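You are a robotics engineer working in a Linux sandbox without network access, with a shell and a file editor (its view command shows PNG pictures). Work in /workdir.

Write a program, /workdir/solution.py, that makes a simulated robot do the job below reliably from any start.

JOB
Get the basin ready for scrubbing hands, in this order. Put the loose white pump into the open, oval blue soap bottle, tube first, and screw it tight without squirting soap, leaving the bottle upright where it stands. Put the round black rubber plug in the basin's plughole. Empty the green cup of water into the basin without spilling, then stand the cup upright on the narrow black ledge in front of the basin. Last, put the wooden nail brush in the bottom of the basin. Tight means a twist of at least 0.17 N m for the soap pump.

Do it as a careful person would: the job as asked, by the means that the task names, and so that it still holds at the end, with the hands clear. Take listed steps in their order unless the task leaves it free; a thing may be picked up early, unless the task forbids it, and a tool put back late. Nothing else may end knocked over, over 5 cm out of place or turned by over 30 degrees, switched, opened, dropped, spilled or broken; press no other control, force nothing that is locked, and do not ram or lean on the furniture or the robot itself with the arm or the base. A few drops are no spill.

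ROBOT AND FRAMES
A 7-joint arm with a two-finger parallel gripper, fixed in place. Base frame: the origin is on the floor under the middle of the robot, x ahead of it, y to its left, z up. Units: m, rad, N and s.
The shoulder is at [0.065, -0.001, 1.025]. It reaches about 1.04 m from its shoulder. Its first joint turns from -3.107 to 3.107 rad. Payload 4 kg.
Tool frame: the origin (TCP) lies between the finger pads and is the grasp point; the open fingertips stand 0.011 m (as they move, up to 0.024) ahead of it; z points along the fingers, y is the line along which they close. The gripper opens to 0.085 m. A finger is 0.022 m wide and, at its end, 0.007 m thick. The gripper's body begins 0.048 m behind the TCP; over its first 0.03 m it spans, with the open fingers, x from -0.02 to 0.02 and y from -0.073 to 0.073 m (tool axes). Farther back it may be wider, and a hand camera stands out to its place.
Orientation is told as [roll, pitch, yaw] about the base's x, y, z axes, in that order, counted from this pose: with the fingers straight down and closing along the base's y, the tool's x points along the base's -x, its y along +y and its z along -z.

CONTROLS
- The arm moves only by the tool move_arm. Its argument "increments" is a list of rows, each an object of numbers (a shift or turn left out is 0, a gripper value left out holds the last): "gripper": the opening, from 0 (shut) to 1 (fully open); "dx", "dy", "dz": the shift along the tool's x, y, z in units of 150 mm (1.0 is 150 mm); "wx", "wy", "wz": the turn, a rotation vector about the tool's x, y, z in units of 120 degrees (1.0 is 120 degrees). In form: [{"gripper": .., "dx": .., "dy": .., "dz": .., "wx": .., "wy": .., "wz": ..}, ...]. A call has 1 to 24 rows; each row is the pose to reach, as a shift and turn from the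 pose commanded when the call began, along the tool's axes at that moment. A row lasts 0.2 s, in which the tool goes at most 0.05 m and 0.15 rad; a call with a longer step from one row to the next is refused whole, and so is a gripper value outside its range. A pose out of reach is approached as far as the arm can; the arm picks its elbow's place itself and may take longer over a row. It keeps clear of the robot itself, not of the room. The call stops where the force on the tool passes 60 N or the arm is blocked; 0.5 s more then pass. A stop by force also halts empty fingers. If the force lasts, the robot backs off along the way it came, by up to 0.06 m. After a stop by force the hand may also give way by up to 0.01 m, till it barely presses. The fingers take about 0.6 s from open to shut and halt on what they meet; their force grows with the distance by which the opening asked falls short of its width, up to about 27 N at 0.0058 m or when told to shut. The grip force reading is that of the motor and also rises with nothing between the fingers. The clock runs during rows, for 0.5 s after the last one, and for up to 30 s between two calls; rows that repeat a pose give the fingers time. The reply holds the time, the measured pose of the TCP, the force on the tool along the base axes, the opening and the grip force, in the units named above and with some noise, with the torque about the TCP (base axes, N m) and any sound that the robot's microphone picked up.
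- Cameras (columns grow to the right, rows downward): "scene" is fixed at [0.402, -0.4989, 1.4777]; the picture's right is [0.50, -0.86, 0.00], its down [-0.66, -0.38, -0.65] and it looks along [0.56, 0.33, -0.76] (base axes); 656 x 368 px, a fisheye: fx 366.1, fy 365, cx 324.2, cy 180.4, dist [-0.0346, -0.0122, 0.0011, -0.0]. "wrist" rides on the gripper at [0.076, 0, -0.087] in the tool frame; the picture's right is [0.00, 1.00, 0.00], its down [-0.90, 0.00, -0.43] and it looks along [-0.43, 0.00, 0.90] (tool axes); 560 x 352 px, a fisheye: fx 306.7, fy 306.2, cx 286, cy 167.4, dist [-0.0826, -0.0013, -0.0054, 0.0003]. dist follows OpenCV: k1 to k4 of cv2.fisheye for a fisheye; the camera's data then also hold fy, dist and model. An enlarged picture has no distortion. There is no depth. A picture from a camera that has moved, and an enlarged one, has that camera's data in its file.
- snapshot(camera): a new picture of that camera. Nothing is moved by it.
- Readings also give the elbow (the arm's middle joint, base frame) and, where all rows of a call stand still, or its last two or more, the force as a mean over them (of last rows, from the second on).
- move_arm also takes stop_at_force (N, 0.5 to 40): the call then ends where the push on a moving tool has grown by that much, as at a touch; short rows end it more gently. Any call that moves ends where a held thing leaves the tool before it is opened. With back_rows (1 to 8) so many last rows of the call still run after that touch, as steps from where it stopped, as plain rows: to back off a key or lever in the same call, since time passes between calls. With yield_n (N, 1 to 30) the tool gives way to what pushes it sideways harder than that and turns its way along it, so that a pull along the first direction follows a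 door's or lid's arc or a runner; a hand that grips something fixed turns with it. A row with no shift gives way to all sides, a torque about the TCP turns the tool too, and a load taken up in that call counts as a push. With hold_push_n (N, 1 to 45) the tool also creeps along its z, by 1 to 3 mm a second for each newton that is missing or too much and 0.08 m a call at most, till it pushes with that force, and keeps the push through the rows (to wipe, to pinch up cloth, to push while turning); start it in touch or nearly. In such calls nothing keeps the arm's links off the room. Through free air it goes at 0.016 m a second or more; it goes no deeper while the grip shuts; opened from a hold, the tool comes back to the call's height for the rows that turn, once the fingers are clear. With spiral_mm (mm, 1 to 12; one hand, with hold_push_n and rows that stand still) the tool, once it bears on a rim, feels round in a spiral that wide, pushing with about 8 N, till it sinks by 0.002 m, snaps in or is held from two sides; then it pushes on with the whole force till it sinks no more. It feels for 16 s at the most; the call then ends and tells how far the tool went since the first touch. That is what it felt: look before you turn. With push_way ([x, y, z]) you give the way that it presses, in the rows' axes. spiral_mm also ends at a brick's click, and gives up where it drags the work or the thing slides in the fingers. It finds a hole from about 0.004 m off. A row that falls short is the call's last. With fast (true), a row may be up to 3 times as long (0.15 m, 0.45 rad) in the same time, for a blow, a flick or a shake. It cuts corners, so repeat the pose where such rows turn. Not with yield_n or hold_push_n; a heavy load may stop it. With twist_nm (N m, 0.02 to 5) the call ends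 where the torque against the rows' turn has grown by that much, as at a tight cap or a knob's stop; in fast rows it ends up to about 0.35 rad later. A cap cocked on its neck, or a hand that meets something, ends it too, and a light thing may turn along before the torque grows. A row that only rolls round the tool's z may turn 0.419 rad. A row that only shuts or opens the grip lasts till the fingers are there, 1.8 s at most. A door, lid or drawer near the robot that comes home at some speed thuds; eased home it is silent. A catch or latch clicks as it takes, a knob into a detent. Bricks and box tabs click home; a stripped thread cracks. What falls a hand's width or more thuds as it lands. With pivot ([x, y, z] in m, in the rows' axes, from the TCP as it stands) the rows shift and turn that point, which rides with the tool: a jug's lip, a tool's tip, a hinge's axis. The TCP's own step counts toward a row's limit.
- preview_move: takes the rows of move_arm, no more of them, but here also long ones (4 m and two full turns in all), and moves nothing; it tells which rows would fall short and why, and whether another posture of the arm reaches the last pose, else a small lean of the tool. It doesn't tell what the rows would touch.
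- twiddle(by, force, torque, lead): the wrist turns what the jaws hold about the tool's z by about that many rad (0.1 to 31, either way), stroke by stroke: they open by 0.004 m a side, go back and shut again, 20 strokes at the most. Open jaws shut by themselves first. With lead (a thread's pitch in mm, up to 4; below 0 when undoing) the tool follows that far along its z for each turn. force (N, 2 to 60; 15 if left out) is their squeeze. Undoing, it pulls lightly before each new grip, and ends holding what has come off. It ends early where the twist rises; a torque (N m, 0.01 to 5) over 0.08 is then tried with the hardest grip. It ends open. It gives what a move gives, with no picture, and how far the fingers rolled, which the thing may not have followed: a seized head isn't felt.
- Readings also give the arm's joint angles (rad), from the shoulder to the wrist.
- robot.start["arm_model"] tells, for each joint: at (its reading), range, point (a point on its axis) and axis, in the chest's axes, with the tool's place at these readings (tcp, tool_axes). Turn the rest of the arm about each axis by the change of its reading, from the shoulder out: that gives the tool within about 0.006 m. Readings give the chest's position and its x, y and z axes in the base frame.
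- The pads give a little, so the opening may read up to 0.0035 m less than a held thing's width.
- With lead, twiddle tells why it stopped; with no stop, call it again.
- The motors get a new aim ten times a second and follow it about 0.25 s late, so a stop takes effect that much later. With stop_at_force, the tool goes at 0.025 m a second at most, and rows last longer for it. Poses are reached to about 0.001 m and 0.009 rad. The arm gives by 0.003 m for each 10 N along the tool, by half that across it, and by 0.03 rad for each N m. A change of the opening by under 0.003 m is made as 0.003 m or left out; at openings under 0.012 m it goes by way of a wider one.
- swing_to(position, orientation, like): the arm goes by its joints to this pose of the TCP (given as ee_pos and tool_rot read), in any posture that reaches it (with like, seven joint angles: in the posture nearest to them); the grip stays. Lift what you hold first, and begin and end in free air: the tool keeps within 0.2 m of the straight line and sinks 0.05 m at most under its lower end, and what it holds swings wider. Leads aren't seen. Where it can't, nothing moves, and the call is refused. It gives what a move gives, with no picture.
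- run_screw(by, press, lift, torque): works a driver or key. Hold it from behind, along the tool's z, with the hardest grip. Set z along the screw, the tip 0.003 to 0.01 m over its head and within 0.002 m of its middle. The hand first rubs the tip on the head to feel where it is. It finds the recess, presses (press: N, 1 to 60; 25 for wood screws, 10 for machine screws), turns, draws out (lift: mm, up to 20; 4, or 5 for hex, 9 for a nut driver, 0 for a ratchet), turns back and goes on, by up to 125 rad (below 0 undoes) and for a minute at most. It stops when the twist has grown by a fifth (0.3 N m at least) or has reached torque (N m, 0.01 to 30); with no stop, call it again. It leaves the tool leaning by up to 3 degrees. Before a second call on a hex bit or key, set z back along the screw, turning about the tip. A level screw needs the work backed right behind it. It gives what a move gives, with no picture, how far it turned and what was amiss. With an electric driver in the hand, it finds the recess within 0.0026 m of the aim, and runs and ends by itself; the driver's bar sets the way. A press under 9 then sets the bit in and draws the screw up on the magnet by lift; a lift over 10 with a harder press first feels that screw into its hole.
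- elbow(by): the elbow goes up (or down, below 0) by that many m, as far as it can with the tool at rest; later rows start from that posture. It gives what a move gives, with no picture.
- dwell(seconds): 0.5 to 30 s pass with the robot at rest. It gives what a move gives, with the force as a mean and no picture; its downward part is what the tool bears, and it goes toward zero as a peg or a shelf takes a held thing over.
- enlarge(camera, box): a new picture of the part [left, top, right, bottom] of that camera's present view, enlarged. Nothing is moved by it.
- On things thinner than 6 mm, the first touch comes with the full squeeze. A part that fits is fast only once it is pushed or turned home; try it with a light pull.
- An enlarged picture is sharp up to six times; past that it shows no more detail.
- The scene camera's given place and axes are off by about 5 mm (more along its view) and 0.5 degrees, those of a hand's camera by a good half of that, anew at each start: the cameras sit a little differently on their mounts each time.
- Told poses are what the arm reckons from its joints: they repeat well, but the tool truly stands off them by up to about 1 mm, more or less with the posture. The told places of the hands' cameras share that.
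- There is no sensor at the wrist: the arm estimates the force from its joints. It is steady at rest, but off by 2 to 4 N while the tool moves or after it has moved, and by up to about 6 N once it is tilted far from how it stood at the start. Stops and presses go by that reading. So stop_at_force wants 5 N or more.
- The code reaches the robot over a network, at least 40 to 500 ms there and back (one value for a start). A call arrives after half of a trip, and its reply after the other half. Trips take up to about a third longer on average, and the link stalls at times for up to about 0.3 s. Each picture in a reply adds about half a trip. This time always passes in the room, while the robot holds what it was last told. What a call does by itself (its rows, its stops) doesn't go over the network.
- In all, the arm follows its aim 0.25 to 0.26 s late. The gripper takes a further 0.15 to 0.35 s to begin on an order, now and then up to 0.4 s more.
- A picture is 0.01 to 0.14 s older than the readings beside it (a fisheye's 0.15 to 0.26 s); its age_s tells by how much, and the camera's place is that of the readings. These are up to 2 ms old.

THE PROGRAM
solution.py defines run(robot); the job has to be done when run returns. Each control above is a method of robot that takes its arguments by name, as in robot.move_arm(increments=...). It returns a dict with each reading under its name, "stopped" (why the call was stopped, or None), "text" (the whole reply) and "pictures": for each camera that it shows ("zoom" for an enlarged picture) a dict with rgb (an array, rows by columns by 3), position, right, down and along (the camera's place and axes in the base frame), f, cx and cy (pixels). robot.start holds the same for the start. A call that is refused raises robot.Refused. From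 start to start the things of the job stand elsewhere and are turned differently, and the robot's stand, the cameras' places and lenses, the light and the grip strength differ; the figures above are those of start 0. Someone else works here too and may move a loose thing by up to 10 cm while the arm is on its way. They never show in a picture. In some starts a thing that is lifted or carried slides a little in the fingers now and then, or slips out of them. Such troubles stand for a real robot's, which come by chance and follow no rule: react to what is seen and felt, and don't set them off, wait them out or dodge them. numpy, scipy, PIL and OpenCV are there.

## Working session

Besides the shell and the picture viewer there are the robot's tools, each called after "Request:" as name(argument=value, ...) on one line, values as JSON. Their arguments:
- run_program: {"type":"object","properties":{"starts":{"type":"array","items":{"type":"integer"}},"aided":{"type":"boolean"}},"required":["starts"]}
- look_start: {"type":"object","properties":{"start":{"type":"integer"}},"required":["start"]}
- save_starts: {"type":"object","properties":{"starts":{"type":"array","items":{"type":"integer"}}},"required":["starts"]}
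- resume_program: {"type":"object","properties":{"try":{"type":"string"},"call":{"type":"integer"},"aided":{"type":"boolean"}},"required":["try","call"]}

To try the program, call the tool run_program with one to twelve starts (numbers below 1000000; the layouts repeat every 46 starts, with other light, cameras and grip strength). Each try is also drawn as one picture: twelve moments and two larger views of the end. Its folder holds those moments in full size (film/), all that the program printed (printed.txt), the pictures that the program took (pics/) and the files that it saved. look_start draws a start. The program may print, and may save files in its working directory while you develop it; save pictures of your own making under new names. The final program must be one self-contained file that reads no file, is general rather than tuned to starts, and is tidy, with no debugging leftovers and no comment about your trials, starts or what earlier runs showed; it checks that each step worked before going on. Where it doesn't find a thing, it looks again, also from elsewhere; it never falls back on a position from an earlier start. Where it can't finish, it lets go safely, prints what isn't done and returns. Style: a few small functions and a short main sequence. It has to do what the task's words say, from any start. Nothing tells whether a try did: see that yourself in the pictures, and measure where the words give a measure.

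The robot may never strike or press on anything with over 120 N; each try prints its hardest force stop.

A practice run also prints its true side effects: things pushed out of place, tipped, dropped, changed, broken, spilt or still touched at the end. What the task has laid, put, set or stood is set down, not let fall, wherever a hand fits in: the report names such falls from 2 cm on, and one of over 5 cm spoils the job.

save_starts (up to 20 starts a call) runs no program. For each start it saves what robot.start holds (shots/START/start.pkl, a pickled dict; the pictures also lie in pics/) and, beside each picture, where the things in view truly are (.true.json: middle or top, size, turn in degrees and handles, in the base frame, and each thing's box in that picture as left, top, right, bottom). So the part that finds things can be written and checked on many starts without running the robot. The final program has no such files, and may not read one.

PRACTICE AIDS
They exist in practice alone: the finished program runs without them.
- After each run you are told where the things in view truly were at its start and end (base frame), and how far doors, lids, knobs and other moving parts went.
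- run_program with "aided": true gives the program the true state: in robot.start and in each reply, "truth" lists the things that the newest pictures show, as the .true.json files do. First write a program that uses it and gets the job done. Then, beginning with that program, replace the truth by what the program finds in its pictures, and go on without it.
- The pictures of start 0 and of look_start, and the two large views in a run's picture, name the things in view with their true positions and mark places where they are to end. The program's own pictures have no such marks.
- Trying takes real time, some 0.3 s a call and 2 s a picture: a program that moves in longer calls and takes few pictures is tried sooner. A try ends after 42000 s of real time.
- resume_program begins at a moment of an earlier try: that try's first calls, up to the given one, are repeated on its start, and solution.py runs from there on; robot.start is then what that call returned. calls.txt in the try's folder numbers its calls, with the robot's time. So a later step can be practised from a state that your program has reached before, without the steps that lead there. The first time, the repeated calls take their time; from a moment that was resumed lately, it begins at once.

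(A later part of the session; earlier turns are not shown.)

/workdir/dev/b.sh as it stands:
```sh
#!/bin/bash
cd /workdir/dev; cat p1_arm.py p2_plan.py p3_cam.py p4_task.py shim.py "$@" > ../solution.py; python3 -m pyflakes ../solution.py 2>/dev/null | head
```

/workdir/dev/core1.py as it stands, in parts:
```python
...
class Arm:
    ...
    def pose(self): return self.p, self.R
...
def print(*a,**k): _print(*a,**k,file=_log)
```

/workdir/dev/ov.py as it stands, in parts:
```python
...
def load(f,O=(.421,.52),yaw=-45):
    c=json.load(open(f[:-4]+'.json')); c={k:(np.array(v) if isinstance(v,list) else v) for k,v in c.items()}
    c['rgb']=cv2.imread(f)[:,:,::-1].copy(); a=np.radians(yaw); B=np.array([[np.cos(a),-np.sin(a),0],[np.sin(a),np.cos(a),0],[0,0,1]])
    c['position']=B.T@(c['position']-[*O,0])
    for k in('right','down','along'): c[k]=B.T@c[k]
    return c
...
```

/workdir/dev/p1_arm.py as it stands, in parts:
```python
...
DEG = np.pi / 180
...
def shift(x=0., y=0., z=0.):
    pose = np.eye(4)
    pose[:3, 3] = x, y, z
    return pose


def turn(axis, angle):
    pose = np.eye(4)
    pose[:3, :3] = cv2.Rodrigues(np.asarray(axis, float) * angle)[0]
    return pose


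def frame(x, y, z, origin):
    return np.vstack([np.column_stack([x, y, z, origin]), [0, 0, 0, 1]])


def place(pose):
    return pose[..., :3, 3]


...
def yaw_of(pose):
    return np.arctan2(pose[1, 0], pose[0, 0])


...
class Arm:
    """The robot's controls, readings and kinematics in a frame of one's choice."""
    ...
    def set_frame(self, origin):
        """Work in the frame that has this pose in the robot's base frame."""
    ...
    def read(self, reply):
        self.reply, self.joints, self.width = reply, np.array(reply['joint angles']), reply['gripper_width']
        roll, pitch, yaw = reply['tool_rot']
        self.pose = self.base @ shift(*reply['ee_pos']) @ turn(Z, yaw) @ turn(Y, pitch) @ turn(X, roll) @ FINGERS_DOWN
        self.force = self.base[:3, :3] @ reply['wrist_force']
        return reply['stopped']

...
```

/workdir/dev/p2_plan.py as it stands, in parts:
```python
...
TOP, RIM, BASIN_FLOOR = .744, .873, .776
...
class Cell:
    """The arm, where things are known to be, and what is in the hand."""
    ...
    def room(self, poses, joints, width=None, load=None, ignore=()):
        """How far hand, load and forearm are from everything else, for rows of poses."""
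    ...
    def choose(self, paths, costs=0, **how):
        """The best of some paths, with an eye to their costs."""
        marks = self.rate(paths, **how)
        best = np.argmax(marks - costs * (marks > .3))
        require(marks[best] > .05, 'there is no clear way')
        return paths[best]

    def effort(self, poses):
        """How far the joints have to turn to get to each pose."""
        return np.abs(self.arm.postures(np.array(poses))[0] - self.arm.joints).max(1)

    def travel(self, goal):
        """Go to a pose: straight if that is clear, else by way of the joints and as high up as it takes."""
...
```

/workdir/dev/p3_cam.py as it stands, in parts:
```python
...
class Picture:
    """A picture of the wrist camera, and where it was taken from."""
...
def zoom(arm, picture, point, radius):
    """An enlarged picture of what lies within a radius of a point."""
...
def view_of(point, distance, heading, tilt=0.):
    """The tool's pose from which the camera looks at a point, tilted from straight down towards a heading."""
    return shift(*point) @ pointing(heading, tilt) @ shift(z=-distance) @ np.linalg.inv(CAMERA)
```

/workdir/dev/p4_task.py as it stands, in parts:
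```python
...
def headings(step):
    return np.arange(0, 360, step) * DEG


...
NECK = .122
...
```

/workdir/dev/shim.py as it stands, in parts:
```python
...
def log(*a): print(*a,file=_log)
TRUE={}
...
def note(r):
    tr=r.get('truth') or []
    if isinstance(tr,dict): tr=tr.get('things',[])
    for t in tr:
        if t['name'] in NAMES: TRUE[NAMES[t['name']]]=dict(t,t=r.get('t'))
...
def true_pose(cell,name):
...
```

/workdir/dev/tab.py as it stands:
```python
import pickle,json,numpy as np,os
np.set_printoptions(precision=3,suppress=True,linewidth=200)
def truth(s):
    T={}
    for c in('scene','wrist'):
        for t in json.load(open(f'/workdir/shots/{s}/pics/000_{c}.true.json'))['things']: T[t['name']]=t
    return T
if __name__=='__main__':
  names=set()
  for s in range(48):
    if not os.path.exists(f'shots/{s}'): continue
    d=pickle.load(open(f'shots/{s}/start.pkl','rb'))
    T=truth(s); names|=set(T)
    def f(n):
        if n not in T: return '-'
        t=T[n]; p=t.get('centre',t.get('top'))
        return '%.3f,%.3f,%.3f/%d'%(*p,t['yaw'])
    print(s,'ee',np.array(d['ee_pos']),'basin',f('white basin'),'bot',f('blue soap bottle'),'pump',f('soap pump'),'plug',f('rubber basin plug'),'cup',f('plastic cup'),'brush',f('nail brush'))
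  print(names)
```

View /workdir/dev/m.png

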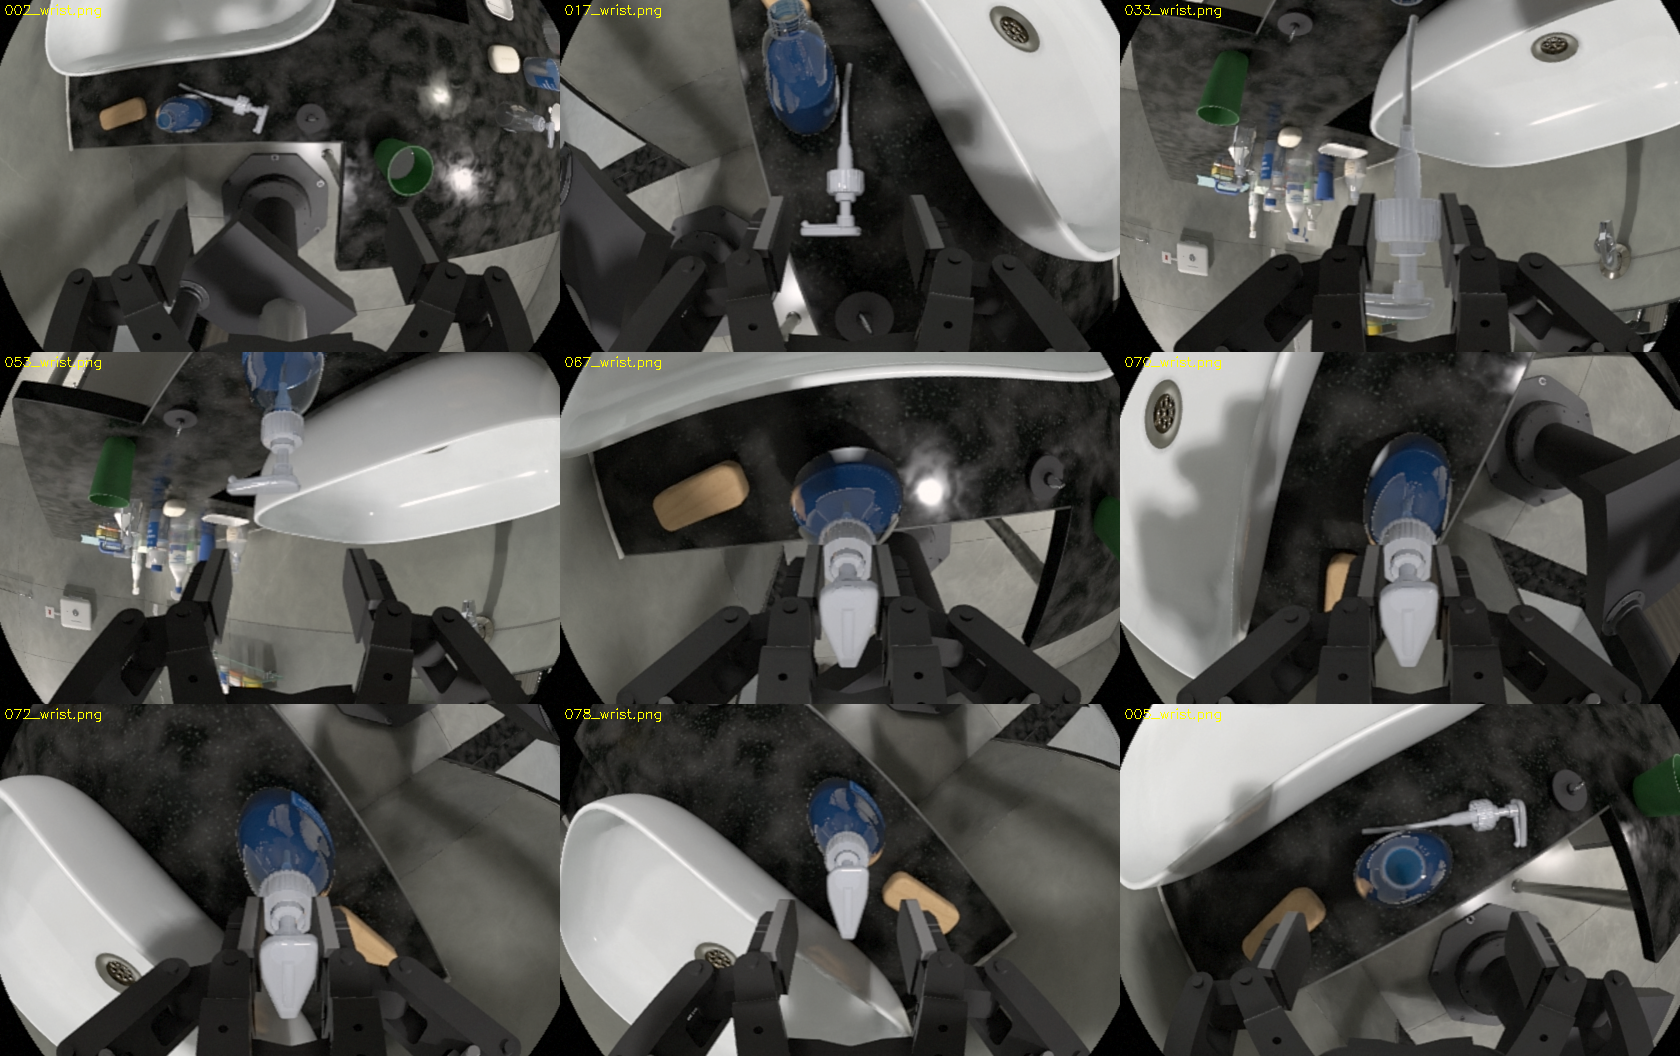

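```bash
cd /workdir/dev && cat > t4.py <<'E'
import pickle,json,numpy as np
exec(open('p1_arm.py').read())
np.set_printoptions(precision=4,suppress=True,linewidth=200)
class R: pass
for s in range(0,48,4):
    r=R(); r.start=pickle.load(open(f'../shots/{s}/start.pkl','rb')); a=Arm(r); d=r.start['pictures']['wrist']
    C=np.linalg.inv(a.pose)@frame(d['right'],d['down'],d['along'],d['position'])
    T=json.load(open(f'../shots/{s}/pics/000_wrist.true.json'))['things']
    print(s,place(C),C[:3,2],C[:3,0],d['f'],d['cx'],d['cy'],d['rgb'].shape,[t['foot_top_z'] for t in T if t['name']=='white basin'],np.percentile(d['rgb'].reshape(-1,3),[20,50,97],axis=0).ravel().astype(int))
E
python3 t4.py; cat ../runs/025_start8/pics/006_zoom.json; cat last.sh
```

```text
0 [ 0.0757  0.0003 -0.0876] [-0.4303  0.0011  0.9027] [-0.0002  1.     -0.0013] 306.7 286.0 167.4 (352, 560, 3) [[0.744, 0.873]] [ 22  24  22  66  69  64 230 244 243]
4 [ 0.0763  0.001  -0.0871] [-0.4323 -0.0014  0.9017] [-0.0011  1.      0.0011] 306.7 286.0 167.4 (352, 560, 3) [[0.744, 0.873]] [ 13  15  15  35  39  38 169 182 186]
8 [ 0.077   0.001  -0.0877] [-0.4298  0.0014  0.9029] [-0.      1.     -0.0015] 306.7 286.0 167.4 (352, 560, 3) [[0.744, 0.873]] [ 18  18  16  57  57  53 200 199 197]
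12 [ 0.0759 -0.0009 -0.0876] [-0.4316  0.0008  0.902 ] [ 0.0013  1.     -0.0003] 306.7 286.0 167.4 (352, 560, 3) [[0.744, 0.873]] [ 20  21  20  66  67  64 220 223 224]
16 [ 0.0758 -0.0011 -0.0875] [-0.4303  0.0009  0.9027] [-0.0002  1.     -0.0011] 306.7 286.0 167.4 (352, 560, 3) [[0.744, 0.873]] [ 25  25  20  77  74  64 254 253 239]
20 [ 0.0763 -0.0013 -0.0874] [-0.4293  0.0006  0.9032] [ 0.0009  1.     -0.0001] 306.7 286.0 167.4 (352, 560, 3) [[0.744, 0.873]] [ 34  35  32  92  94  84 236 240 234]
24 [ 0.0754 -0.     -0.0874] [-0.4307 -0.0009  0.9025] [-0.001   1.      0.0005] 306.7 286.0 167.4 (352, 560, 3) [[0.744, 0.873]] [ 18  19  18  59  62  61 192 199 204]
28 [ 0.0751 -0.0001 -0.0876] [-0.4294  0.0007  0.9032] [-0.0004  1.     -0.0011] 306.7 286.0 167.4 (352, 560, 3) [[0.744, 0.873]] [ 18  18  16  60  58  54 233 225 223]
32 [ 0.0774 -0.0011 -0.0875] [-0.4286 -0.0006  0.9035] [-0.0006  1.      0.0004] 306.7 286.0 167.4 (352, 560, 3) [[0.744, 0.873]] [ 22  22  18  70  69  61 239 238 231]
36 [ 0.0772 -0.0007 -0.0872] [-0.4295  0.0008  0.9031] [-0.0001  1.     -0.001 ] 306.7 286.0 167.4 (352, 560, 3) [[0.744, 0.873]] [ 18  19  15  56  56  49 231 233 225]
40 [ 0.0763 -0.0008 -0.0874] [-0.4303  0.0014  0.9026] [ 0.0016  1.     -0.0008] 306.7 286.0 167.4 (352, 560, 3) [[0.744, 0.873]] [ 22  21  18  59  56  49 243 232 223]
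44 [ 0.0751 -0.0001 -0.0877] [-0.4299 -0.0009  0.9029] [-0.0001  1.      0.0011] 306.7 286.0 167.4 (352, 560, 3) [[0.744, 0.873]] [ 21  21  17  57  58  51 220 219 208]
{"position": [0.2533, 0.4048, 1.0266], "right": [0.2657, -0.9641, 0.0033], "down": [-0.9641, -0.2657, -0.0013], "along": [0.0022, -0.0028, -1.0], "f": 1748.5, "cx": 288.8, "cy": 288.4, "age_s": 0.209}#!/bin/bash
cd /workdir; d=$(ls -d runs/* | tail -1); echo $d; date; f=$(find $d -name log.txt); sed 's/array(//g; s/None, //g; s/\["stopped in row.*//; s/; the commanded pose now.*//' $f | cut -c1-${1:-250}
```

```bash
cd /workdir/dev && cat > col.py <<'E'

import pickle
DATA=[]
def keep(cell,tag,P,r):
    arm=cell.arm
    r0=arm.robot.snapshot(camera='wrist'); note(r0); pic=Picture(arm,r0['pictures']['wrist'])
    rec=dict(tag=tag,tool=arm.pose,width=arm.width,wrist=r0['pictures']['wrist'],q=arm.joints)
    if r: rec['zoom']=zoom(arm,pic,P,r).data
    DATA.append(rec)
def down(cell,tag,P,dist,r,want=None,tilt=0):
    H=headings(15); V=np.array([view_of(P,dist,h,tilt*DEG) for h in H])
    costs=cell.effort(V)/5 if want is None else np.abs((H-want*DEG+np.pi)%(2*np.pi)-np.pi)
    v=cell.choose(V[:,None],costs=costs)[0]; cell.travel(v); cell.arm.robot.dwell(seconds=.5); keep(cell,tag,P,r)
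def run(robot):
    cell=Cell(robot); note(robot.start); b=TRUE['basin']
    cell.arm.set_frame(shift(*b['centre'][:2])@turn(Z,b['yaw']*DEG))
    try:
        down(cell,'basin',np.array([0,-.05,RIM]),.36,0,want=90,tilt=10)
        down(cell,'survey',np.array([.17,-.3,TOP]),.45,0,want=90,tilt=-10)
        note(robot.snapshot(camera='scene'))
        for n in('bottle','pump','plug','cup','brush','plughole'): cell.things[n]=true_pose(cell,n)
        T=cell.things
        for h in (0,90,180,270): down(cell,'neck',place(T['bottle'])+Z*NECK,.16,.04,want=h)
        down(cell,'pump',place(T['pump'])+Z*.015,.24,.1)
        down(cell,'plug',place(T['plug'])+Z*.012,.2,.05)
        down(cell,'cup',place(T['cup'])+Z*.1,.2,.07)
        down(cell,'brush',place(T['brush'])+Z*.034,.22,.08)
        down(cell,'plughole',place(T['plughole']),.22,.05)
    except Exception as e: log('FAILED',repr(e),[(f.name,f.lineno) for f in traceback.extract_tb(e.__traceback__)]); print('FAILED',repr(e))
    pickle.dump(dict(data=DATA,base=cell.arm.base,things=cell.things,true=TRUE,start=robot.start),open('data.pkl','wb'))
E
./b.sh col.py
```

```text
(no output)
```

Request:
run_program(starts=[100,105,110,115,120,125,130,135,140,145], aided=true)

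```text
start 100: the program ran to its end; ended at 57 s after 47 calls; force stops 0; side effects: none; picture: runs/026_start100/film.png
truly, at the start (base frame, m): blue soap bottle middle [0.254, 0.405, 0.805], turned -51.0 degrees; rubber basin plug middle [0.382, 0.256, 0.763], turned 143.0 degrees; plughole top [0.419, 0.585, 0.772], turned -45.0 degrees; plastic cup middle [0.436, 0.115, 0.794], turned -37.0 degrees; white basin middle [0.421, 0.591, 0.808], turned -45.0 degrees; basin ledge top [0.249, 0.419, 0.744], turned -45.0 degrees; nail brush middle [0.17, 0.499, 0.761], turned -34.0 degrees; basin top [0.421, 0.591, 0.78], turned -45.0 degrees; soap pump middle [0.299, 0.391, 0.758], turned 26.0 degrees; soap pump head middle [0.328, 0.314, 0.755], slid to -0.0 (shut 0.0, open 0.011)
truly, at the end (base frame, m): blue soap bottle middle [0.254, 0.405, 0.805], turned -51.0 degrees; rubber basin plug middle [0.382, 0.256, 0.763], turned 143.0 degrees; plughole top [0.419, 0.585, 0.772], turned -45.0 degrees; plastic cup middle [0.436, 0.115, 0.794], turned -37.0 degrees; white basin middle [0.421, 0.591, 0.808], turned -45.0 degrees; basin ledge top [0.249, 0.419, 0.744], turned -45.0 degrees; nail brush middle [0.17, 0.499, 0.761], turned -34.0 degrees; basin top [0.421, 0.591, 0.78], turned -45.0 degrees; tap knob middle [0.497, 0.661, 1.034], turned to 0.0 degrees (shut 0.0, open 90.0); soap pump middle [0.299, 0.391, 0.758], turned 26.0 degrees; soap pump head middle [0.328, 0.314, 0.755], slid to -0.0 (shut 0.0, open 0.011)
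truly, parts that move: soap pump head slides from 0 (shut) to 11 (open) mm: -0 at the start, -0 to -0 on the way, -0 at the end; tap knob turns from 0 (shut) to 90 (open) degrees: 0 at the start, 0 to 0 on the way, 0 at the end; spare pump head slides from 0 (shut) to 11 (open) mm: -0 at the start, -0 to -0 on the way, -0 at the end

start 105: the program ran to its end; ended at 79 s after 49 calls; force stops 0; side effects: none; picture: runs/026_start105/film.png
truly, at the start (base frame, m): blue soap bottle middle [0.254, 0.335, 0.805], turned -51.0 degrees; rubber basin plug middle [0.377, 0.221, 0.763], turned 24.0 degrees; plughole top [0.419, 0.514, 0.772], turned -45.0 degrees; plastic cup middle [0.629, 0.1, 0.794], turned 86.0 degrees; white basin middle [0.421, 0.521, 0.808], turned -45.0 degrees; basin ledge top [0.249, 0.348, 0.744], turned -45.0 degrees; nail brush middle [0.126, 0.537, 0.761], turned 124.0 degrees; basin top [0.421, 0.521, 0.78], turned -45.0 degrees; soap pump middle [0.299, 0.32, 0.758], turned 26.0 degrees
truly, at the end (base frame, m): blue soap bottle middle [0.254, 0.335, 0.805], turned -51.0 degrees; rubber basin plug middle [0.377, 0.221, 0.763], turned 24.0 degrees; plughole top [0.419, 0.514, 0.772], turned -45.0 degrees; white basin middle [0.421, 0.521, 0.808], turned -45.0 degrees; basin ledge top [0.249, 0.348, 0.744], turned -45.0 degrees; nail brush middle [0.126, 0.537, 0.761], turned 124.0 degrees; basin top [0.421, 0.521, 0.78], turned -45.0 degrees; tap knob middle [0.497, 0.591, 1.034], turned to 0.0 degrees (shut 0.0, open 90.0); soap pump middle [0.299, 0.32, 0.758], turned 26.0 degrees; soap pump head middle [0.328, 0.243, 0.755], slid to -0.0 (shut 0.0, open 0.011)
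truly, parts that move: tap knob turns from 0 (shut) to 90 (open) degrees: 0 at the start, 0 to 0 on the way, 0 at the end; soap pump head slides from 0 (shut) to 11 (open) mm: -0 at the start, -0 to -0 on the way, -0 at the end; spare pump head slides from 0 (shut) to 11 (open) mm: -0 at the start, -0 to -0 on the way, -0 at the end

start 110: the program ran to its end; ended at 54 s after 47 calls; force stops 0; side effects: none; picture: runs/026_start110/film.png
truly, at the start (base frame, m): blue soap bottle middle [0.254, 0.405, 0.805], turned -51.0 degrees; rubber basin plug middle [0.421, 0.336, 0.763], turned -178.0 degrees; plughole top [0.419, 0.585, 0.772], turned -45.0 degrees; plastic cup middle [0.586, 0.154, 0.794], turned -85.0 degrees; white basin middle [0.421, 0.591, 0.808], turned -45.0 degrees; nail brush middle [0.084, 0.583, 0.761], turned -112.0 degrees; basin top [0.421, 0.591, 0.78], turned -45.0 degrees; soap pump middle [0.299, 0.391, 0.758], turned 26.0 degrees; soap pump head middle [0.328, 0.314, 0.755], slid to -0.0 (shut 0.0, open 0.011)
truly, at the end (base frame, m): blue soap bottle middle [0.254, 0.405, 0.805], turned -51.0 degrees; rubber basin plug middle [0.421, 0.336, 0.763], turned -178.0 degrees; plughole top [0.419, 0.585, 0.772], turned -45.0 degrees; plastic cup middle [0.586, 0.154, 0.794], turned -85.0 degrees; white basin middle [0.421, 0.591, 0.808], turned -45.0 degrees; nail brush middle [0.084, 0.583, 0.761], turned -112.0 degrees; basin top [0.421, 0.591, 0.78], turned -45.0 degrees; tap knob middle [0.497, 0.661, 1.034], turned to 0.0 degrees (shut 0.0, open 90.0); soap pump middle [0.299, 0.391, 0.758], turned 26.0 degrees; soap pump head middle [0.328, 0.314, 0.755], slid to -0.0 (shut 0.0, open 0.011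)
truly, parts that move: soap pump head slides from 0 (shut) to 11 (open) mm: -0 at the start, -0 to -0 on the way, -0 at the end; tap knob turns from 0 (shut) to 90 (open) degrees: 0 at the start, 0 to 0 on the way, 0 at the end; spare pump head slides from 0 (shut) to 11 (open) mm: -0 at the start, -0 to -0 on the way, -0 at the end

start 115: the program ran to its end; ended at 54 s after 47 calls; force stops 0; side effects: none; picture: runs/026_start115/film.png
truly, at the start (base frame, m): blue soap bottle middle [0.254, 0.405, 0.805], turned -51.0 degrees; rubber basin plug middle [0.378, 0.275, 0.763], turned -169.0 degrees; plughole top [0.419, 0.585, 0.772], turned -45.0 degrees; plastic cup middle [0.361, 0.118, 0.794], turned 133.0 degrees; white basin middle [0.421, 0.591, 0.808], turned -45.0 degrees; basin ledge top [0.249, 0.419, 0.744], turned -45.0 degrees; nail brush middle [0.115, 0.574, 0.761], turned 157.0 degrees; basin top [0.421, 0.591, 0.78], turned -45.0 degrees
truly, at the end (base frame, m): blue soap bottle middle [0.254, 0.405, 0.805], turned -51.0 degrees; rubber basin plug middle [0.378, 0.275, 0.763], turned -169.0 degrees; plughole top [0.419, 0.585, 0.772], turned -45.0 degrees; plastic cup middle [0.361, 0.118, 0.794], turned 133.0 degrees; white basin middle [0.421, 0.591, 0.808], turned -45.0 degrees; basin ledge top [0.249, 0.419, 0.744], turned -45.0 degrees; nail brush middle [0.115, 0.574, 0.761], turned 157.0 degrees; basin top [0.421, 0.591, 0.78], turned -45.0 degrees; soap pump middle [0.299, 0.391, 0.758], turned 26.0 degrees; soap pump head middle [0.328, 0.314, 0.755], slid to -0.0 (shut 0.0, open 0.011)
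truly, parts that move: tap knob turns from 0 (shut) to 90 (open) degrees: 0 at the start, 0 to 0 on the way, 0 at the end; soap pump head slides from 0 (shut) to 11 (open) mm: -0 at the start, -0 to -0 on the way, -0 at the end; spare pump head slides from 0 (shut) to 11 (open) mm: -0 at the start, -0 to -0 on the way, -0 at the end

start 120: the program ran to its end; ended at 79 s after 49 calls; force stops 0; side effects: none; picture: runs/026_start120/film.png
truly, at the start (base frame, m): blue soap bottle middle [0.254, 0.335, 0.805], turned -51.0 degrees; rubber basin plug middle [0.366, 0.197, 0.763], turned -16.0 degrees; plughole top [0.419, 0.514, 0.772], turned -45.0 degrees; plastic cup middle [0.561, 0.126, 0.794], turned 15.0 degrees; white basin middle [0.421, 0.521, 0.808], turned -45.0 degrees; basin ledge top [0.249, 0.348, 0.744], turned -45.0 degrees; nail brush middle [0.17, 0.432, 0.761], turned 107.0 degrees; basin top [0.421, 0.521, 0.78], turned -45.0 degrees
truly, at the end (base frame, m): blue soap bottle middle [0.254, 0.335, 0.805], turned -51.0 degrees; rubber basin plug middle [0.366, 0.197, 0.763], turned -16.0 degrees; plughole top [0.419, 0.514, 0.772], turned -45.0 degrees; plastic cup middle [0.561, 0.126, 0.794], turned 15.0 degrees; white basin middle [0.421, 0.521, 0.808], turned -45.0 degrees; basin ledge top [0.249, 0.348, 0.744], turned -45.0 degrees; nail brush middle [0.17, 0.432, 0.761], turned 107.0 degrees; basin top [0.421, 0.521, 0.78], turned -45.0 degrees; tap knob middle [0.497, 0.591, 1.034], turned to 0.0 degrees (shut 0.0, open 90.0); soap pump middle [0.299, 0.32, 0.758], turned 26.0 degrees; soap pump head middle [0.328, 0.243, 0.755], slid to -0.0 (shut 0.0, open 0.011)
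truly, parts that move: tap knob turns from 0 (shut) to 90 (open) degrees: 0 at the start, 0 to 0 on the way, 0 at the end; soap pump head slides from 0 (shut) to 11 (open) mm: -0 at the start, -0 to -0 on the way, -0 at the end; spare pump head slides from 0 (shut) to 11 (open) mm: -0 at the start, -0 to -0 on the way, -0 at the end

start 125: the program ran to its end; ended at 68 s after 47 calls; force stops 0; side effects: none; picture: runs/026_start125/film.png
truly, at the start (base frame, m): blue soap bottle middle [0.218, 0.37, 0.805], turned -51.0 degrees; rubber basin plug middle [0.385, 0.207, 0.763], turned -138.0 degrees; plughole top [0.384, 0.55, 0.772], turned -45.0 degrees; plastic cup middle [0.436, 0.05, 0.794], turned 91.0 degrees; white basin middle [0.386, 0.556, 0.808], turned -45.0 degrees; basin ledge top [0.213, 0.383, 0.744], turned -45.0 degrees; nail brush middle [0.085, 0.495, 0.761], turned -176.0 degrees; basin top [0.386, 0.556, 0.78], turned -45.0 degrees
truly, at the end (base frame, m): blue soap bottle middle [0.218, 0.37, 0.805], turned -51.0 degrees; rubber basin plug middle [0.385, 0.207, 0.763], turned -138.0 degrees; plughole top [0.384, 0.55, 0.772], turned -45.0 degrees; plastic cup middle [0.436, 0.05, 0.794], turned 91.0 degrees; white basin middle [0.386, 0.556, 0.808], turned -45.0 degrees; basin ledge top [0.213, 0.383, 0.744], turned -45.0 degrees; nail brush middle [0.085, 0.495, 0.761], turned -176.0 degrees; basin top [0.386, 0.556, 0.78], turned -45.0 degrees; tap knob middle [0.461, 0.626, 1.034], turned to 0.0 degrees (shut 0.0, open 90.0); soap pump middle [0.264, 0.356, 0.758], turned 26.0 degrees; soap pump head middle [0.293, 0.278, 0.755], slid to -0.0 (shut 0.0, open 0.011)
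truly, parts that move: tap knob turns from 0 (shut) to 90 (open) degrees: 0 at the start, 0 to 0 on the way, 0 at the end; soap pump head slides from 0 (shut) to 11 (open) mm: -0 at the start, -0 to -0 on the way, -0 at the end; spare pump head slides from 0 (shut) to 11 (open) mm: -0 at the start, -0 to -0 on the way, -0 at the end

start 130: the program ran to its end; ended at 4 s after 1 calls; force stops 1, the hardest at 67 N; side effects: none; picture: runs/026_start130/film.png
truly, at the start (base frame, m): blue soap bottle middle [0.289, 0.37, 0.805], turned -51.0 degrees; rubber basin plug middle [0.423, 0.246, 0.763], turned 78.0 degrees; plughole top [0.454, 0.55, 0.772], turned -45.0 degrees; plastic cup middle [0.49, 0.123, 0.794], turned 55.0 degrees; white basin middle [0.457, 0.556, 0.808], turned -45.0 degrees; nail brush middle [0.206, 0.425, 0.761], turned -131.0 degrees; basin top [0.457, 0.556, 0.78], turned -45.0 degrees
truly, at the end (base frame, m): blue soap bottle middle [0.289, 0.37, 0.805], turned -51.0 degrees; rubber basin plug middle [0.423, 0.246, 0.763], turned 78.0 degrees; plughole top [0.454, 0.55, 0.772], turned -45.0 degrees; plastic cup middle [0.49, 0.123, 0.794], turned 55.0 degrees; white basin middle [0.457, 0.556, 0.808], turned -45.0 degrees; nail brush middle [0.206, 0.425, 0.761], turned -131.0 degrees; basin top [0.457, 0.556, 0.78], turned -45.0 degrees
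FAILED Trouble('the arm was stopped on its way')

start 135: the program ran to its end; ended at 78 s after 49 calls; force stops 0; side effects: none; picture: runs/026_start135/film.png
truly, at the start (base frame, m): blue soap bottle middle [0.254, 0.335, 0.805], turned -51.0 degrees; rubber basin plug middle [0.403, 0.167, 0.763], turned -134.0 degrees; plughole top [0.419, 0.514, 0.772], turned -45.0 degrees; plastic cup middle [0.434, -0.085, 0.794], turned 138.0 degrees; white basin middle [0.421, 0.521, 0.808], turned -45.0 degrees; basin ledge top [0.249, 0.348, 0.744], turned -45.0 degrees; nail brush middle [0.108, 0.458, 0.761], turned 31.0 degrees; basin top [0.421, 0.521, 0.78], turned -45.0 degrees; spare pump head middle [0.688, -0.092, 0.895], slid to -0.0 (shut 0.0, open 0.011)
truly, at the end (base frame, m): blue soap bottle middle [0.254, 0.335, 0.805], turned -51.0 degrees; rubber basin plug middle [0.403, 0.167, 0.763], turned -134.0 degrees; plughole top [0.419, 0.514, 0.772], turned -45.0 degrees; plastic cup middle [0.434, -0.085, 0.794], turned 138.0 degrees; white basin middle [0.421, 0.521, 0.808], turned -45.0 degrees; nail brush middle [0.108, 0.458, 0.761], turned 31.0 degrees; basin top [0.421, 0.521, 0.78], turned -45.0 degrees; soap pump middle [0.299, 0.32, 0.758], turned 26.0 degrees; soap pump head middle [0.328, 0.243, 0.755], slid to -0.0 (shut 0.0, open 0.011)
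truly, parts that move: spare pump head slides from 0 (shut) to 11 (open) mm: -0 at the start, -0 to -0 on the way, -0 at the end; tap knob turns from 0 (shut) to 90 (open) degrees: 0 at the start, 0 to 0 on the way, 0 at the end; soap pump head slides from 0 (shut) to 11 (open) mm: -0 at the start, -0 to -0 on the way, -0 at the end

start 140: the program ran to its end; ended at 57 s after 47 calls; force stops 0; side effects: none; picture: runs/026_start140/film.png
truly, at the start (base frame, m): blue soap bottle middle [0.37, -0.289, 0.805], turned -141.0 degrees; rubber basin plug middle [0.296, -0.461, 0.763], turned 56.0 degrees; plughole top [0.55, -0.455, 0.772], turned -135.0 degrees; plastic cup middle [0.002, -0.36, 0.794], turned -120.0 degrees; white basin middle [0.556, -0.457, 0.808], turned -135.0 degrees; nail brush middle [0.541, -0.179, 0.761], turned 97.0 degrees; basin top [0.556, -0.457, 0.78], turned -135.0 degrees; soap pump head middle [0.278, -0.364, 0.755], slid to -0.0 (shut 0.0, open 0.011); soap pump middle [0.356, -0.335, 0.758], turned -64.0 degrees; tap knob middle [0.626, -0.532, 1.034], turned to 0.0 degrees (shut 0.0, open 90.0)
truly, at the end (base frame, m): blue soap bottle middle [0.37, -0.289, 0.805], turned -141.0 degrees; rubber basin plug middle [0.296, -0.461, 0.763], turned 56.0 degrees; plughole top [0.55, -0.455, 0.772], turned -135.0 degrees; plastic cup middle [0.002, -0.36, 0.794], turned -120.0 degrees; white basin middle [0.556, -0.457, 0.808], turned -135.0 degrees; nail brush middle [0.541, -0.179, 0.761], turned 97.0 degrees; basin top [0.556, -0.457, 0.78], turned -135.0 degrees; soap pump middle [0.356, -0.335, 0.758], turned -64.0 degrees; soap pump head middle [0.278, -0.364, 0.755], slid to -0.0 (shut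 0.0, open 0.011)
truly, parts that move: soap pump head slides from 0 (shut) to 11 (open) mm: -0 at the start, -0 to -0 on the way, -0 at the end; tap knob turns from 0 (shut) to 90 (open) degrees: 0 at the start, 0 to 0 on the way, 0 at the end

start 145: the program ran to its end; ended at 55 s after 43 calls; force stops 0; side effects: none; picture: runs/026_start145/film.png
truly, at the start (base frame, m): blue soap bottle middle [0.416, 0.057, 0.805], turned -96.0 degrees; rubber basin plug middle [0.445, -0.155, 0.763], turned 58.0 degrees; plughole top [0.66, 0.067, 0.772], turned -90.0 degrees; plastic cup middle [0.287, -0.342, 0.794], turned 73.0 degrees; white basin middle [0.666, 0.07, 0.808], turned -90.0 degrees; nail brush middle [0.458, 0.297, 0.761], turned -138.0 degrees; basin top [0.666, 0.07, 0.78], turned -90.0 degrees
truly, at the end (base frame, m): blue soap bottle middle [0.416, 0.057, 0.805], turned -96.0 degrees; rubber basin plug middle [0.445, -0.155, 0.763], turned 58.0 degrees; plughole top [0.66, 0.067, 0.772], turned -90.0 degrees; plastic cup middle [0.287, -0.342, 0.794], turned 73.0 degrees; white basin middle [0.666, 0.07, 0.808], turned -90.0 degrees; nail brush middle [0.458, 0.297, 0.761], turned -138.0 degrees; basin top [0.666, 0.07, 0.78], turned -90.0 degrees; soap pump middle [0.438, 0.015, 0.758], turned -19.0 degrees; soap pump head middle [0.404, -0.061, 0.755], slid to -0.0 (shut 0.0, open 0.011)
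truly, parts that move: tap knob turns from 0 (shut) to 90 (open) degrees: 0 at the start, 0 to 0 on the way, 0 at the end; soap pump head slides from 0 (shut) to 11 (open) mm: -0 at the start, -0 to -0 on the way, -0 at the end; spare pump head slides from 0 (shut) to 11 (open) mm: -0 at the start, -0 to -0 on the way, -0 at the end
```

```bash
cd /workdir && cat runs/026_start130/log.txt | cut -c1-400; cat runs/026_start130/calls.txt | cut -c1-400; ls runs/026_start1*/data.pkl; grep -l FAILED runs/026*/log.txt
```

```text
set_frame<__init__<__i 0.0 [0.0202 0.3756 1.1904] q [ 1.4  0.2 -0.3  1.2  0.1  1.8  1.4] F [0. 0. 0.] w 0.0851 0.0 
set_frame 0.0 [-0.1813 -0.4364  1.1904] q [ 1.4  0.2 -0.3  1.2  0.1  1.8  1.4] F [0. 0. 0.] w 0.0851 0.0 
swing<travel<down 3.7 [-0.1684 -0.3031  1.1371] q [ 1.4  0.1 -0.2  1.6  0.2  1.1  0.5] F [-1. -0.  0.] w 0.0851 0.0 ['stopped: the force on the tool passed its limit at 67 N (the readings are from after the stop); the commanded ']
FAILED Trouble('the arm was stopped on its way') [('run', 662), ('down', 657), ('travel', 310), ('swing', 171), ('require', 25)]
1 3.7 s swing_to
runs/026_start100/data.pkl
runs/026_start105/data.pkl
runs/026_start110/data.pkl
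runs/026_start115/data.pkl
runs/026_start120/data.pkl
runs/026_start125/data.pkl
runs/026_start130/data.pkl
runs/026_start135/data.pkl
runs/026_start140/data.pkl
runs/026_start145/data.pkl
runs/026_start130/log.txt
```

View /workdir/runs/026_start130/film.png

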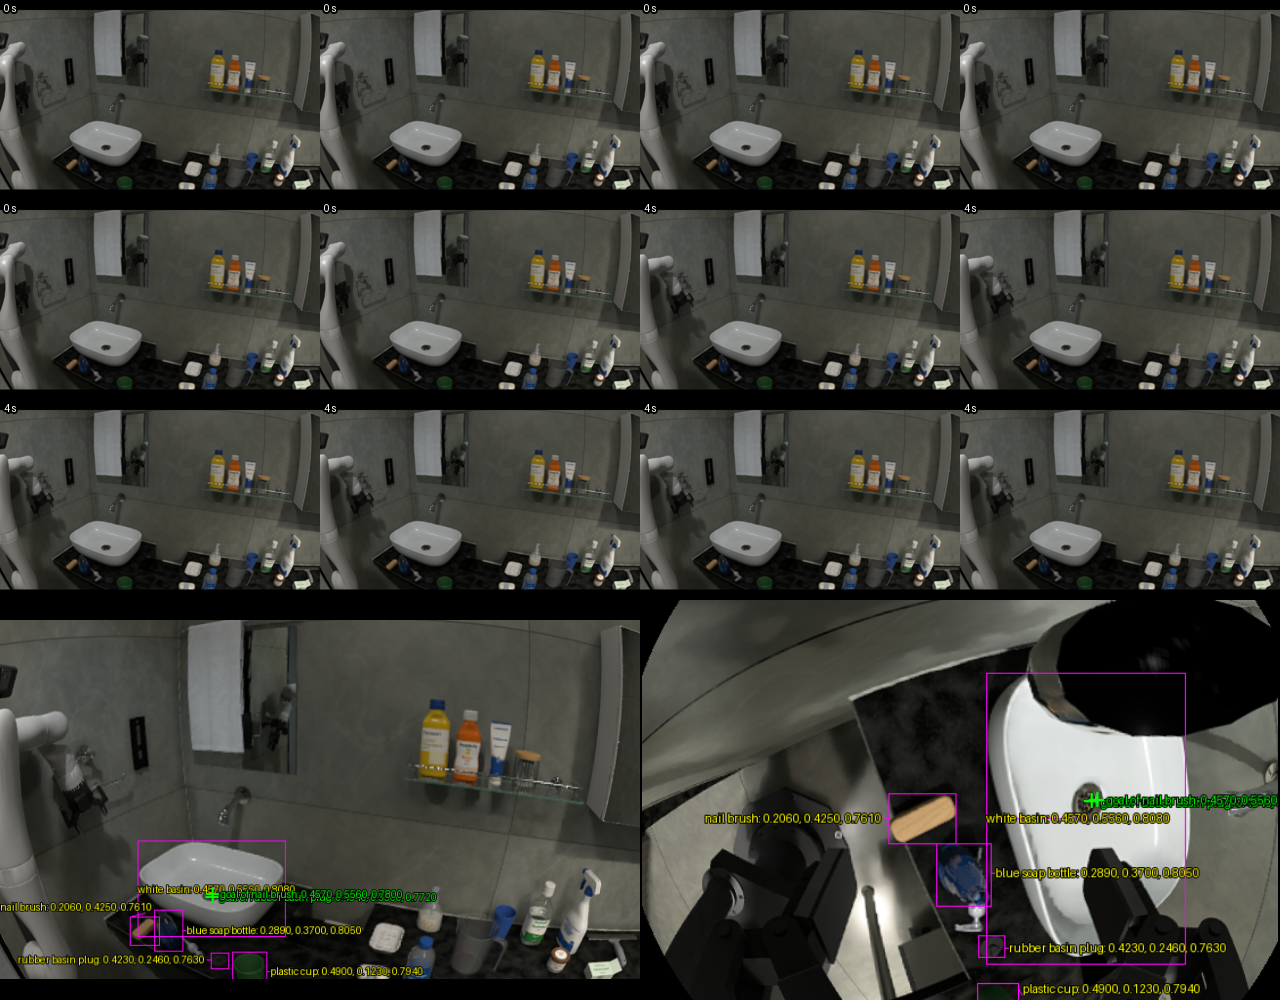

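```bash
cd /workdir/dev && cat t3.py | head -40; cat > t5.py <<'E'
import pickle,json,numpy as np
exec(open('p1_arm.py').read()+open('p2_plan.py').read()+open('p3_cam.py').read())
np.set_printoptions(precision=3,suppress=True,linewidth=200)
class R: pass
import tab
for s in range(0,46):
    r=R(); r.start=pickle.load(open(f'../shots/{s}/start.pkl','rb')); c=Cell(r); a=c.arm
    T=[t for f in('wrist','scene') for t in json.load(open(f'../shots/{s}/pics/000_{f}.true.json'))['things'] if t['name']=='white basin']
    if not T: print(s,'none'); continue
    b=T[0]; a.set_frame(shift(*b['centre'][:2])@turn(Z,b['yaw']*DEG))
    print(s,place(a.pose),'yaw',round(yaw_of(a.pose)/DEG),'tilt',round(np.degrees(np.arccos(-a.pose[2,2]))),a.joints.round(1),'room',c.room(a.pose[None],a.joints[None]),'sh',a.pivots[1])
E
python3 t5.py
```

```text
import pickle,sys,time
exec(''.join(open('/workdir/dev/'+f).read() for f in('p1_arm.py','p2_plan.py','p3_cam.py','p4_task.py')))
np.set_printoptions(precision=2,suppress=True,linewidth=200)
from tab import truth
class Rb: pass
NAMES={'blue soap bottle':'bottle','rubber basin plug':'plug','plastic cup':'cup','nail brush':'brush'}
def cell_for(s):
    r=Rb(); r.start=pickle.load(open(f'/workdir/shots/{s}/start.pkl','rb')); c=Cell(r); T=truth(s)
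    b=T['white basin']; c.arm.set_frame(shift(*b['centre'][:2])@turn(Z,b['yaw']*DEG))
    for k,n in NAMES.items():
        if k in T: c.things[n]=c.arm.base@shift(*T[k]['centre'][:2],TOP)@turn(Z,T[k]['yaw']*DEG)
    c.things['bottle']=shift(.013,-.25,TOP)@turn(Z,-6*DEG)
    c.things['pump']=shift(.056,-.227,TOP)@turn(Z,161*DEG)@shift(-.0125); c.things['plughole']=shift(.003,-.006,.772)
    return c
class Done(Exception): pass
def desc(T):
    z=T[:3,2]; return 'h%d t%d'%(np.arctan2(T[1,0],T[0,0])/DEG%360,np.arccos(-z[2])/DEG)
def take(cell,name,grasps,costs,opening,widths,uses):
    try:
        g=plan_grasp(cell,name,grasps,costs,opening,uses); hold=np.linalg.inv(g)
        m=[cell.rate([approach(cell.things[name]@g)],width=opening,ignore=[name])[0]]+[cell.rate(u(hold),width=opening,ignore=[name]).max() for u in uses]
        raise Done("%s %s"%(desc(cell.things[name]@g),(np.array(m)*10).astype(int)))
    except Trouble:
        raise Done('NONE %.2f'%cell.rate([approach(cell.things[name]@g) for g in grasps],width=opening,ignore=[name]).max())
def zz(*a): pass
if __name__=='__main__':
  Cell.travel=lambda *a:None
  for s in (map(int,sys.argv[1:]) if sys.argv[1:] else range(46)):
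    c=cell_for(s); out=[]; t=time.time()
    for step,n in((insert_pump,'pump'),(put_plug,'plug'),(empty_cup,'cup'),(put_brush,'brush')):
        try: step(c)
        except Done as e: out.append(str(e))
        c.things.pop(n)
    print(s,' | '.join(out),'%.0fs'%(time.time()-t))
def why(c,path,**how):
    a=c.arm; P=np.array(path); q,sp=a.postures(P); room=c.room(P,q,**how); sl=np.minimum(q-a.limits[:,0],a.limits[:,1]-q)
    B=hand_balls(how.get('width',.085)); H=carry(P,B[:,:3]); d=c.clearance(H,how.get('ignore',()))-B[:,3]; k=np.unravel_index(d.argmin(),d.shape)
    return 'room %.3f@%d (hand %.3f ball %s at %s) slack %.2f j%d j6 %.2f spare %.3f'%(room.min(),room.argmin(),d.min(),(B[k[1],:3]*1000).astype(int),H[k],sl.min(),sl.min(0).argmin()+1,q[:,5].min(),sp.min())
0 [-0.122 -0.418  1.123] yaw -135 tilt 0 [ 1.3  0.1 -0.   1.5  0.   1.5  1.8] room [0.045] sh [ 0.067 -0.721  1.025]
1 [ 0.247 -0.276  1.123] yaw -135 tilt 0 [-0.3  0.3 -1.   1.4  0.2  1.6  2.5] room [0.247] sh [ 0.115 -0.628  1.025]
2 [ 0.096 -0.34   1.123] yaw -45 tilt 0 [-1.   0.1  0.   1.5  0.   1.5 -2.2] room [0.221] sh [ 0.033 -0.675  1.025]
3 [ 0.275 -0.488  1.123] yaw -135 tilt 0 [ 1.9 -0.5  1.2  1.6  0.5  1.7  2.5] room [0.19] sh [ 0.065 -0.718  1.025]
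4 [ 0.26  -0.347  1.183] yaw -135 tilt 0 [-0.   0.3 -0.7  1.1  0.2  1.8  2.6] room [0.306] sh [ 0.116 -0.727  1.025]
5 [-0.141 -0.376  1.171] yaw -135 tilt 0 [ 1.4  0.1  0.   1.3 -0.   1.7  1.8] room [0.002] sh [ 0.067 -0.671  1.025]
6 [ 0.176 -0.395  1.225] yaw -135 tilt 0 [ 0.7  0.1 -0.   1.2  0.   1.9  2.4] room [0.256] sh [ 0.168 -0.724  1.025]
7 [-0.043 -0.307  1.185] yaw -90 tilt 0 [ 2.1 -0.3  1.4  1.4  0.3  1.8  2.4] room [0.085] sh [ 0.067 -0.601  1.025]
8 [ 0.103 -0.34   1.185] yaw -135 tilt 0 [ 0.9  0.1 -0.   1.3  0.   1.7  2.2] room [0.225] sh [ 0.168 -0.672  1.025]
9 [-0.008 -0.295  1.123] yaw -135 tilt 0 [ 1.1  0.2  0.   1.4 -0.   1.6  2.1] room [0.108] sh [ 0.118 -0.672  1.025]
10 [ 0.119 -0.343  1.226] yaw -135 tilt 0 [0.8 0.1 0.  1.2 0.  1.9 2.4] room [0.241] sh [ 0.118 -0.674  1.025]
11 [-0.003 -0.29   1.156] yaw -135 tilt 0 [ 1.   0.1 -0.   1.4  0.   1.6  2.2] room [0.112] sh [ 0.067 -0.623  1.025]
12 [-0.061 -0.364  1.194] yaw -135 tilt 0 [1.3 0.1 0.  1.3 0.  1.8 1.9] room [0.075] sh [ 0.117 -0.671  1.025]
13 [ 0.246 -0.333  1.213] yaw -135 tilt 0 [ 2.1 -0.2  1.5  1.3  0.2  1.8  2.5] room [0.25] sh [ 0.114 -0.618  1.025]
14 [ 0.322 -0.211  1.123] yaw -135 tilt 0 [-0.1  0.4 -0.7  1.1  0.3  1.6  2.6] room [0.253] sh [ 0.116 -0.628  1.025]
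15 [ 0.188 -0.309  1.123] yaw -135 tilt 0 [ 0.4  0.  -0.2  1.6  0.   1.5  2.6] room [0.209] sh [ 0.118 -0.626  1.025]
16 [-0.113 -0.414  1.123] yaw -135 tilt 0 [1.3 0.1 0.  1.5 0.  1.5 1.8] room [0.049] sh [ 0.067 -0.721  1.025]
17 [ 0.02  -0.29   1.147] yaw -135 tilt 0 [ 0.9  0.1 -0.   1.5  0.   1.6  2.2] room [0.135] sh [ 0.068 -0.623  1.025]
18 [-0.048 -0.379  1.185] yaw -135 tilt 0 [ 1.6  0.1  0.2  1.3 -0.   1.7  1.8] room [0.093] sh [ 0.166 -0.669  1.025]
19 [ 0.188 -0.321  1.123] yaw -135 tilt 0 [ 0.4  0.2 -0.2  1.3  0.1  1.6  2.5] room [0.263] sh [ 0.118 -0.725  1.025]
20 [-0.189 -0.392  1.189] yaw -45 tilt 0 [ 1.9 -0.5  1.2  1.4  0.5  1.9  2.6] room [0.012] sh [ 0.023 -0.621  1.025]
21 [-0.184 -0.439  1.168] yaw -135 tilt 0 [ 1.7  0.2  0.   1.3 -0.   1.7  1.5] room [0.006] sh [ 0.116 -0.67   1.025]
22 [ 0.451 -0.467  1.129] yaw -135 tilt 0 [-0.   0.3  0.4  1.2 -0.1  1.6 -2.7] room [0.205] sh [ 0.066 -0.677  1.025]
23 [ 0.117 -0.339  1.123] yaw -135 tilt 0 [ 0.9  0.1 -0.   1.6  0.   1.5  2.2] room [0.219] sh [ 0.168 -0.672  1.025]
24 [ 0.145 -0.312  1.182] yaw -135 tilt 0 [ 0.7  0.2 -0.   1.1  0.   1.8  2.4] room [0.262] sh [ 0.118 -0.724  1.025]
25 [ 0.299 -0.384  1.167] yaw -135 tilt 0 [ 2.1 -0.3  1.3  1.5  0.3  1.7  2.4] room [0.225] sh [ 0.164 -0.668  1.025]
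26 [-0.134 -0.401  1.171] yaw -135 tilt 0 [ 1.6  0.1  0.1  1.3 -0.   1.7  1.6] room [0.024] sh [ 0.116 -0.67   1.025]
27 [-0.049 -0.409  1.152] yaw -135 tilt 0 [ 1.2  0.1 -0.   1.4  0.   1.6  1.9] room [0.099] sh [ 0.117 -0.721  1.025]
28 [-0.136 -0.352  1.148] yaw -135 tilt 0 [ 1.5  0.1  0.   1.4 -0.   1.6  1.6] room [0.005] sh [ 0.117 -0.62   1.025]
29 [ 0.036 -0.391  1.167] yaw -135 tilt 0 [ 1.   0.1 -0.   1.4  0.   1.7  2.1] room [0.174] sh [ 0.118 -0.722  1.025]
30 [ 0.024 -0.343  1.165] yaw -135 tilt 0 [ 1.   0.1 -0.   1.4  0.   1.7  2.1] room [0.146] sh [ 0.118 -0.673  1.025]
31 [ 0.029 -0.342  1.175] yaw -135 tilt 0 [ 1.1  0.1  0.   1.4 -0.   1.7  2.1] room [0.152] sh [ 0.118 -0.672  1.025]
32 [-0.175 -0.395  1.188] yaw -135 tilt 0 [ 1.6  0.1  0.2  1.3 -0.   1.7  1.7] room [0.006] sh [ 0.067 -0.67   1.025]
33 [-0.18  -0.439  1.124] yaw -135 tilt 0 [ 1.4  0.2 -0.6  1.4  0.1  1.6  1.2] room [0.01] sh [ 0.167 -0.62   1.025]
34 [ 0.047 -0.347  1.166] yaw -135 tilt 0 [ 1.2  0.1  0.   1.4 -0.   1.7  2. ] room [0.171] sh [ 0.168 -0.671  1.025]
35 [ 0.022 -0.285  1.123] yaw -135 tilt 0 [ 0.9  0.2 -0.   1.4  0.   1.6  2.3] room [0.137] sh [ 0.068 -0.673  1.025]
36 [-0.139 -0.354  1.123] yaw -135 tilt 0 [ 1.5  0.1 -0.   1.5  0.   1.5  1.6] room [0.001] sh [ 0.117 -0.62   1.025]
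37 [ 0.083 -0.292  1.213] yaw -135 tilt 0 [ 1.   0.1  0.   1.2 -0.   1.8  2.1] room [0.198] sh [ 0.168 -0.622  1.025]
38 [ 0.326 -0.44   1.123] yaw -135 tilt 0 [ 1.9 -0.5  1.3  1.6  0.4  1.7  2.5] room [0.191] sh [ 0.115 -0.669  1.025]
39 [-0.197 -0.459  1.123] yaw -135 tilt 0 [1.6 0.1 0.  1.5 0.  1.5 1.6] room [-0.007] sh [ 0.067 -0.72   1.025]
40 [-0.153 -0.414  1.123] yaw -135 tilt 0 [ 1.6  0.1 -0.   1.5  0.   1.5  1.6] room [0.025] sh [ 0.116 -0.67   1.025]
41 [-0.036 -0.315  1.123] yaw -135 tilt 0 [ 1.4  0.2  0.1  1.4 -0.   1.6  1.9] room [0.084] sh [ 0.167 -0.67   1.025]
42 [ 0.119 -0.339  1.177] yaw -135 tilt 0 [ 1.   0.1  0.1  1.4 -0.   1.7  2.2] room [0.237] sh [ 0.168 -0.672  1.025]
43 [ 0.092 -0.29   1.213] yaw -135 tilt 0 [0.9 0.1 0.  1.3 0.  1.8 2.3] room [0.208] sh [ 0.118 -0.622  1.025]
44 [ 0.331 -0.545  1.212] yaw -135 tilt 0 [ 1.9 -0.4  1.3  1.3  0.4  1.9  2.6] room [0.257] sh [ 0.115 -0.769  1.025]
45 [-0.16  -0.386  1.123] yaw -135 tilt 0 [ 1.4  0.1 -0.   1.5  0.   1.5  1.7] room [-0.003] sh [ 0.067 -0.671  1.025]
```

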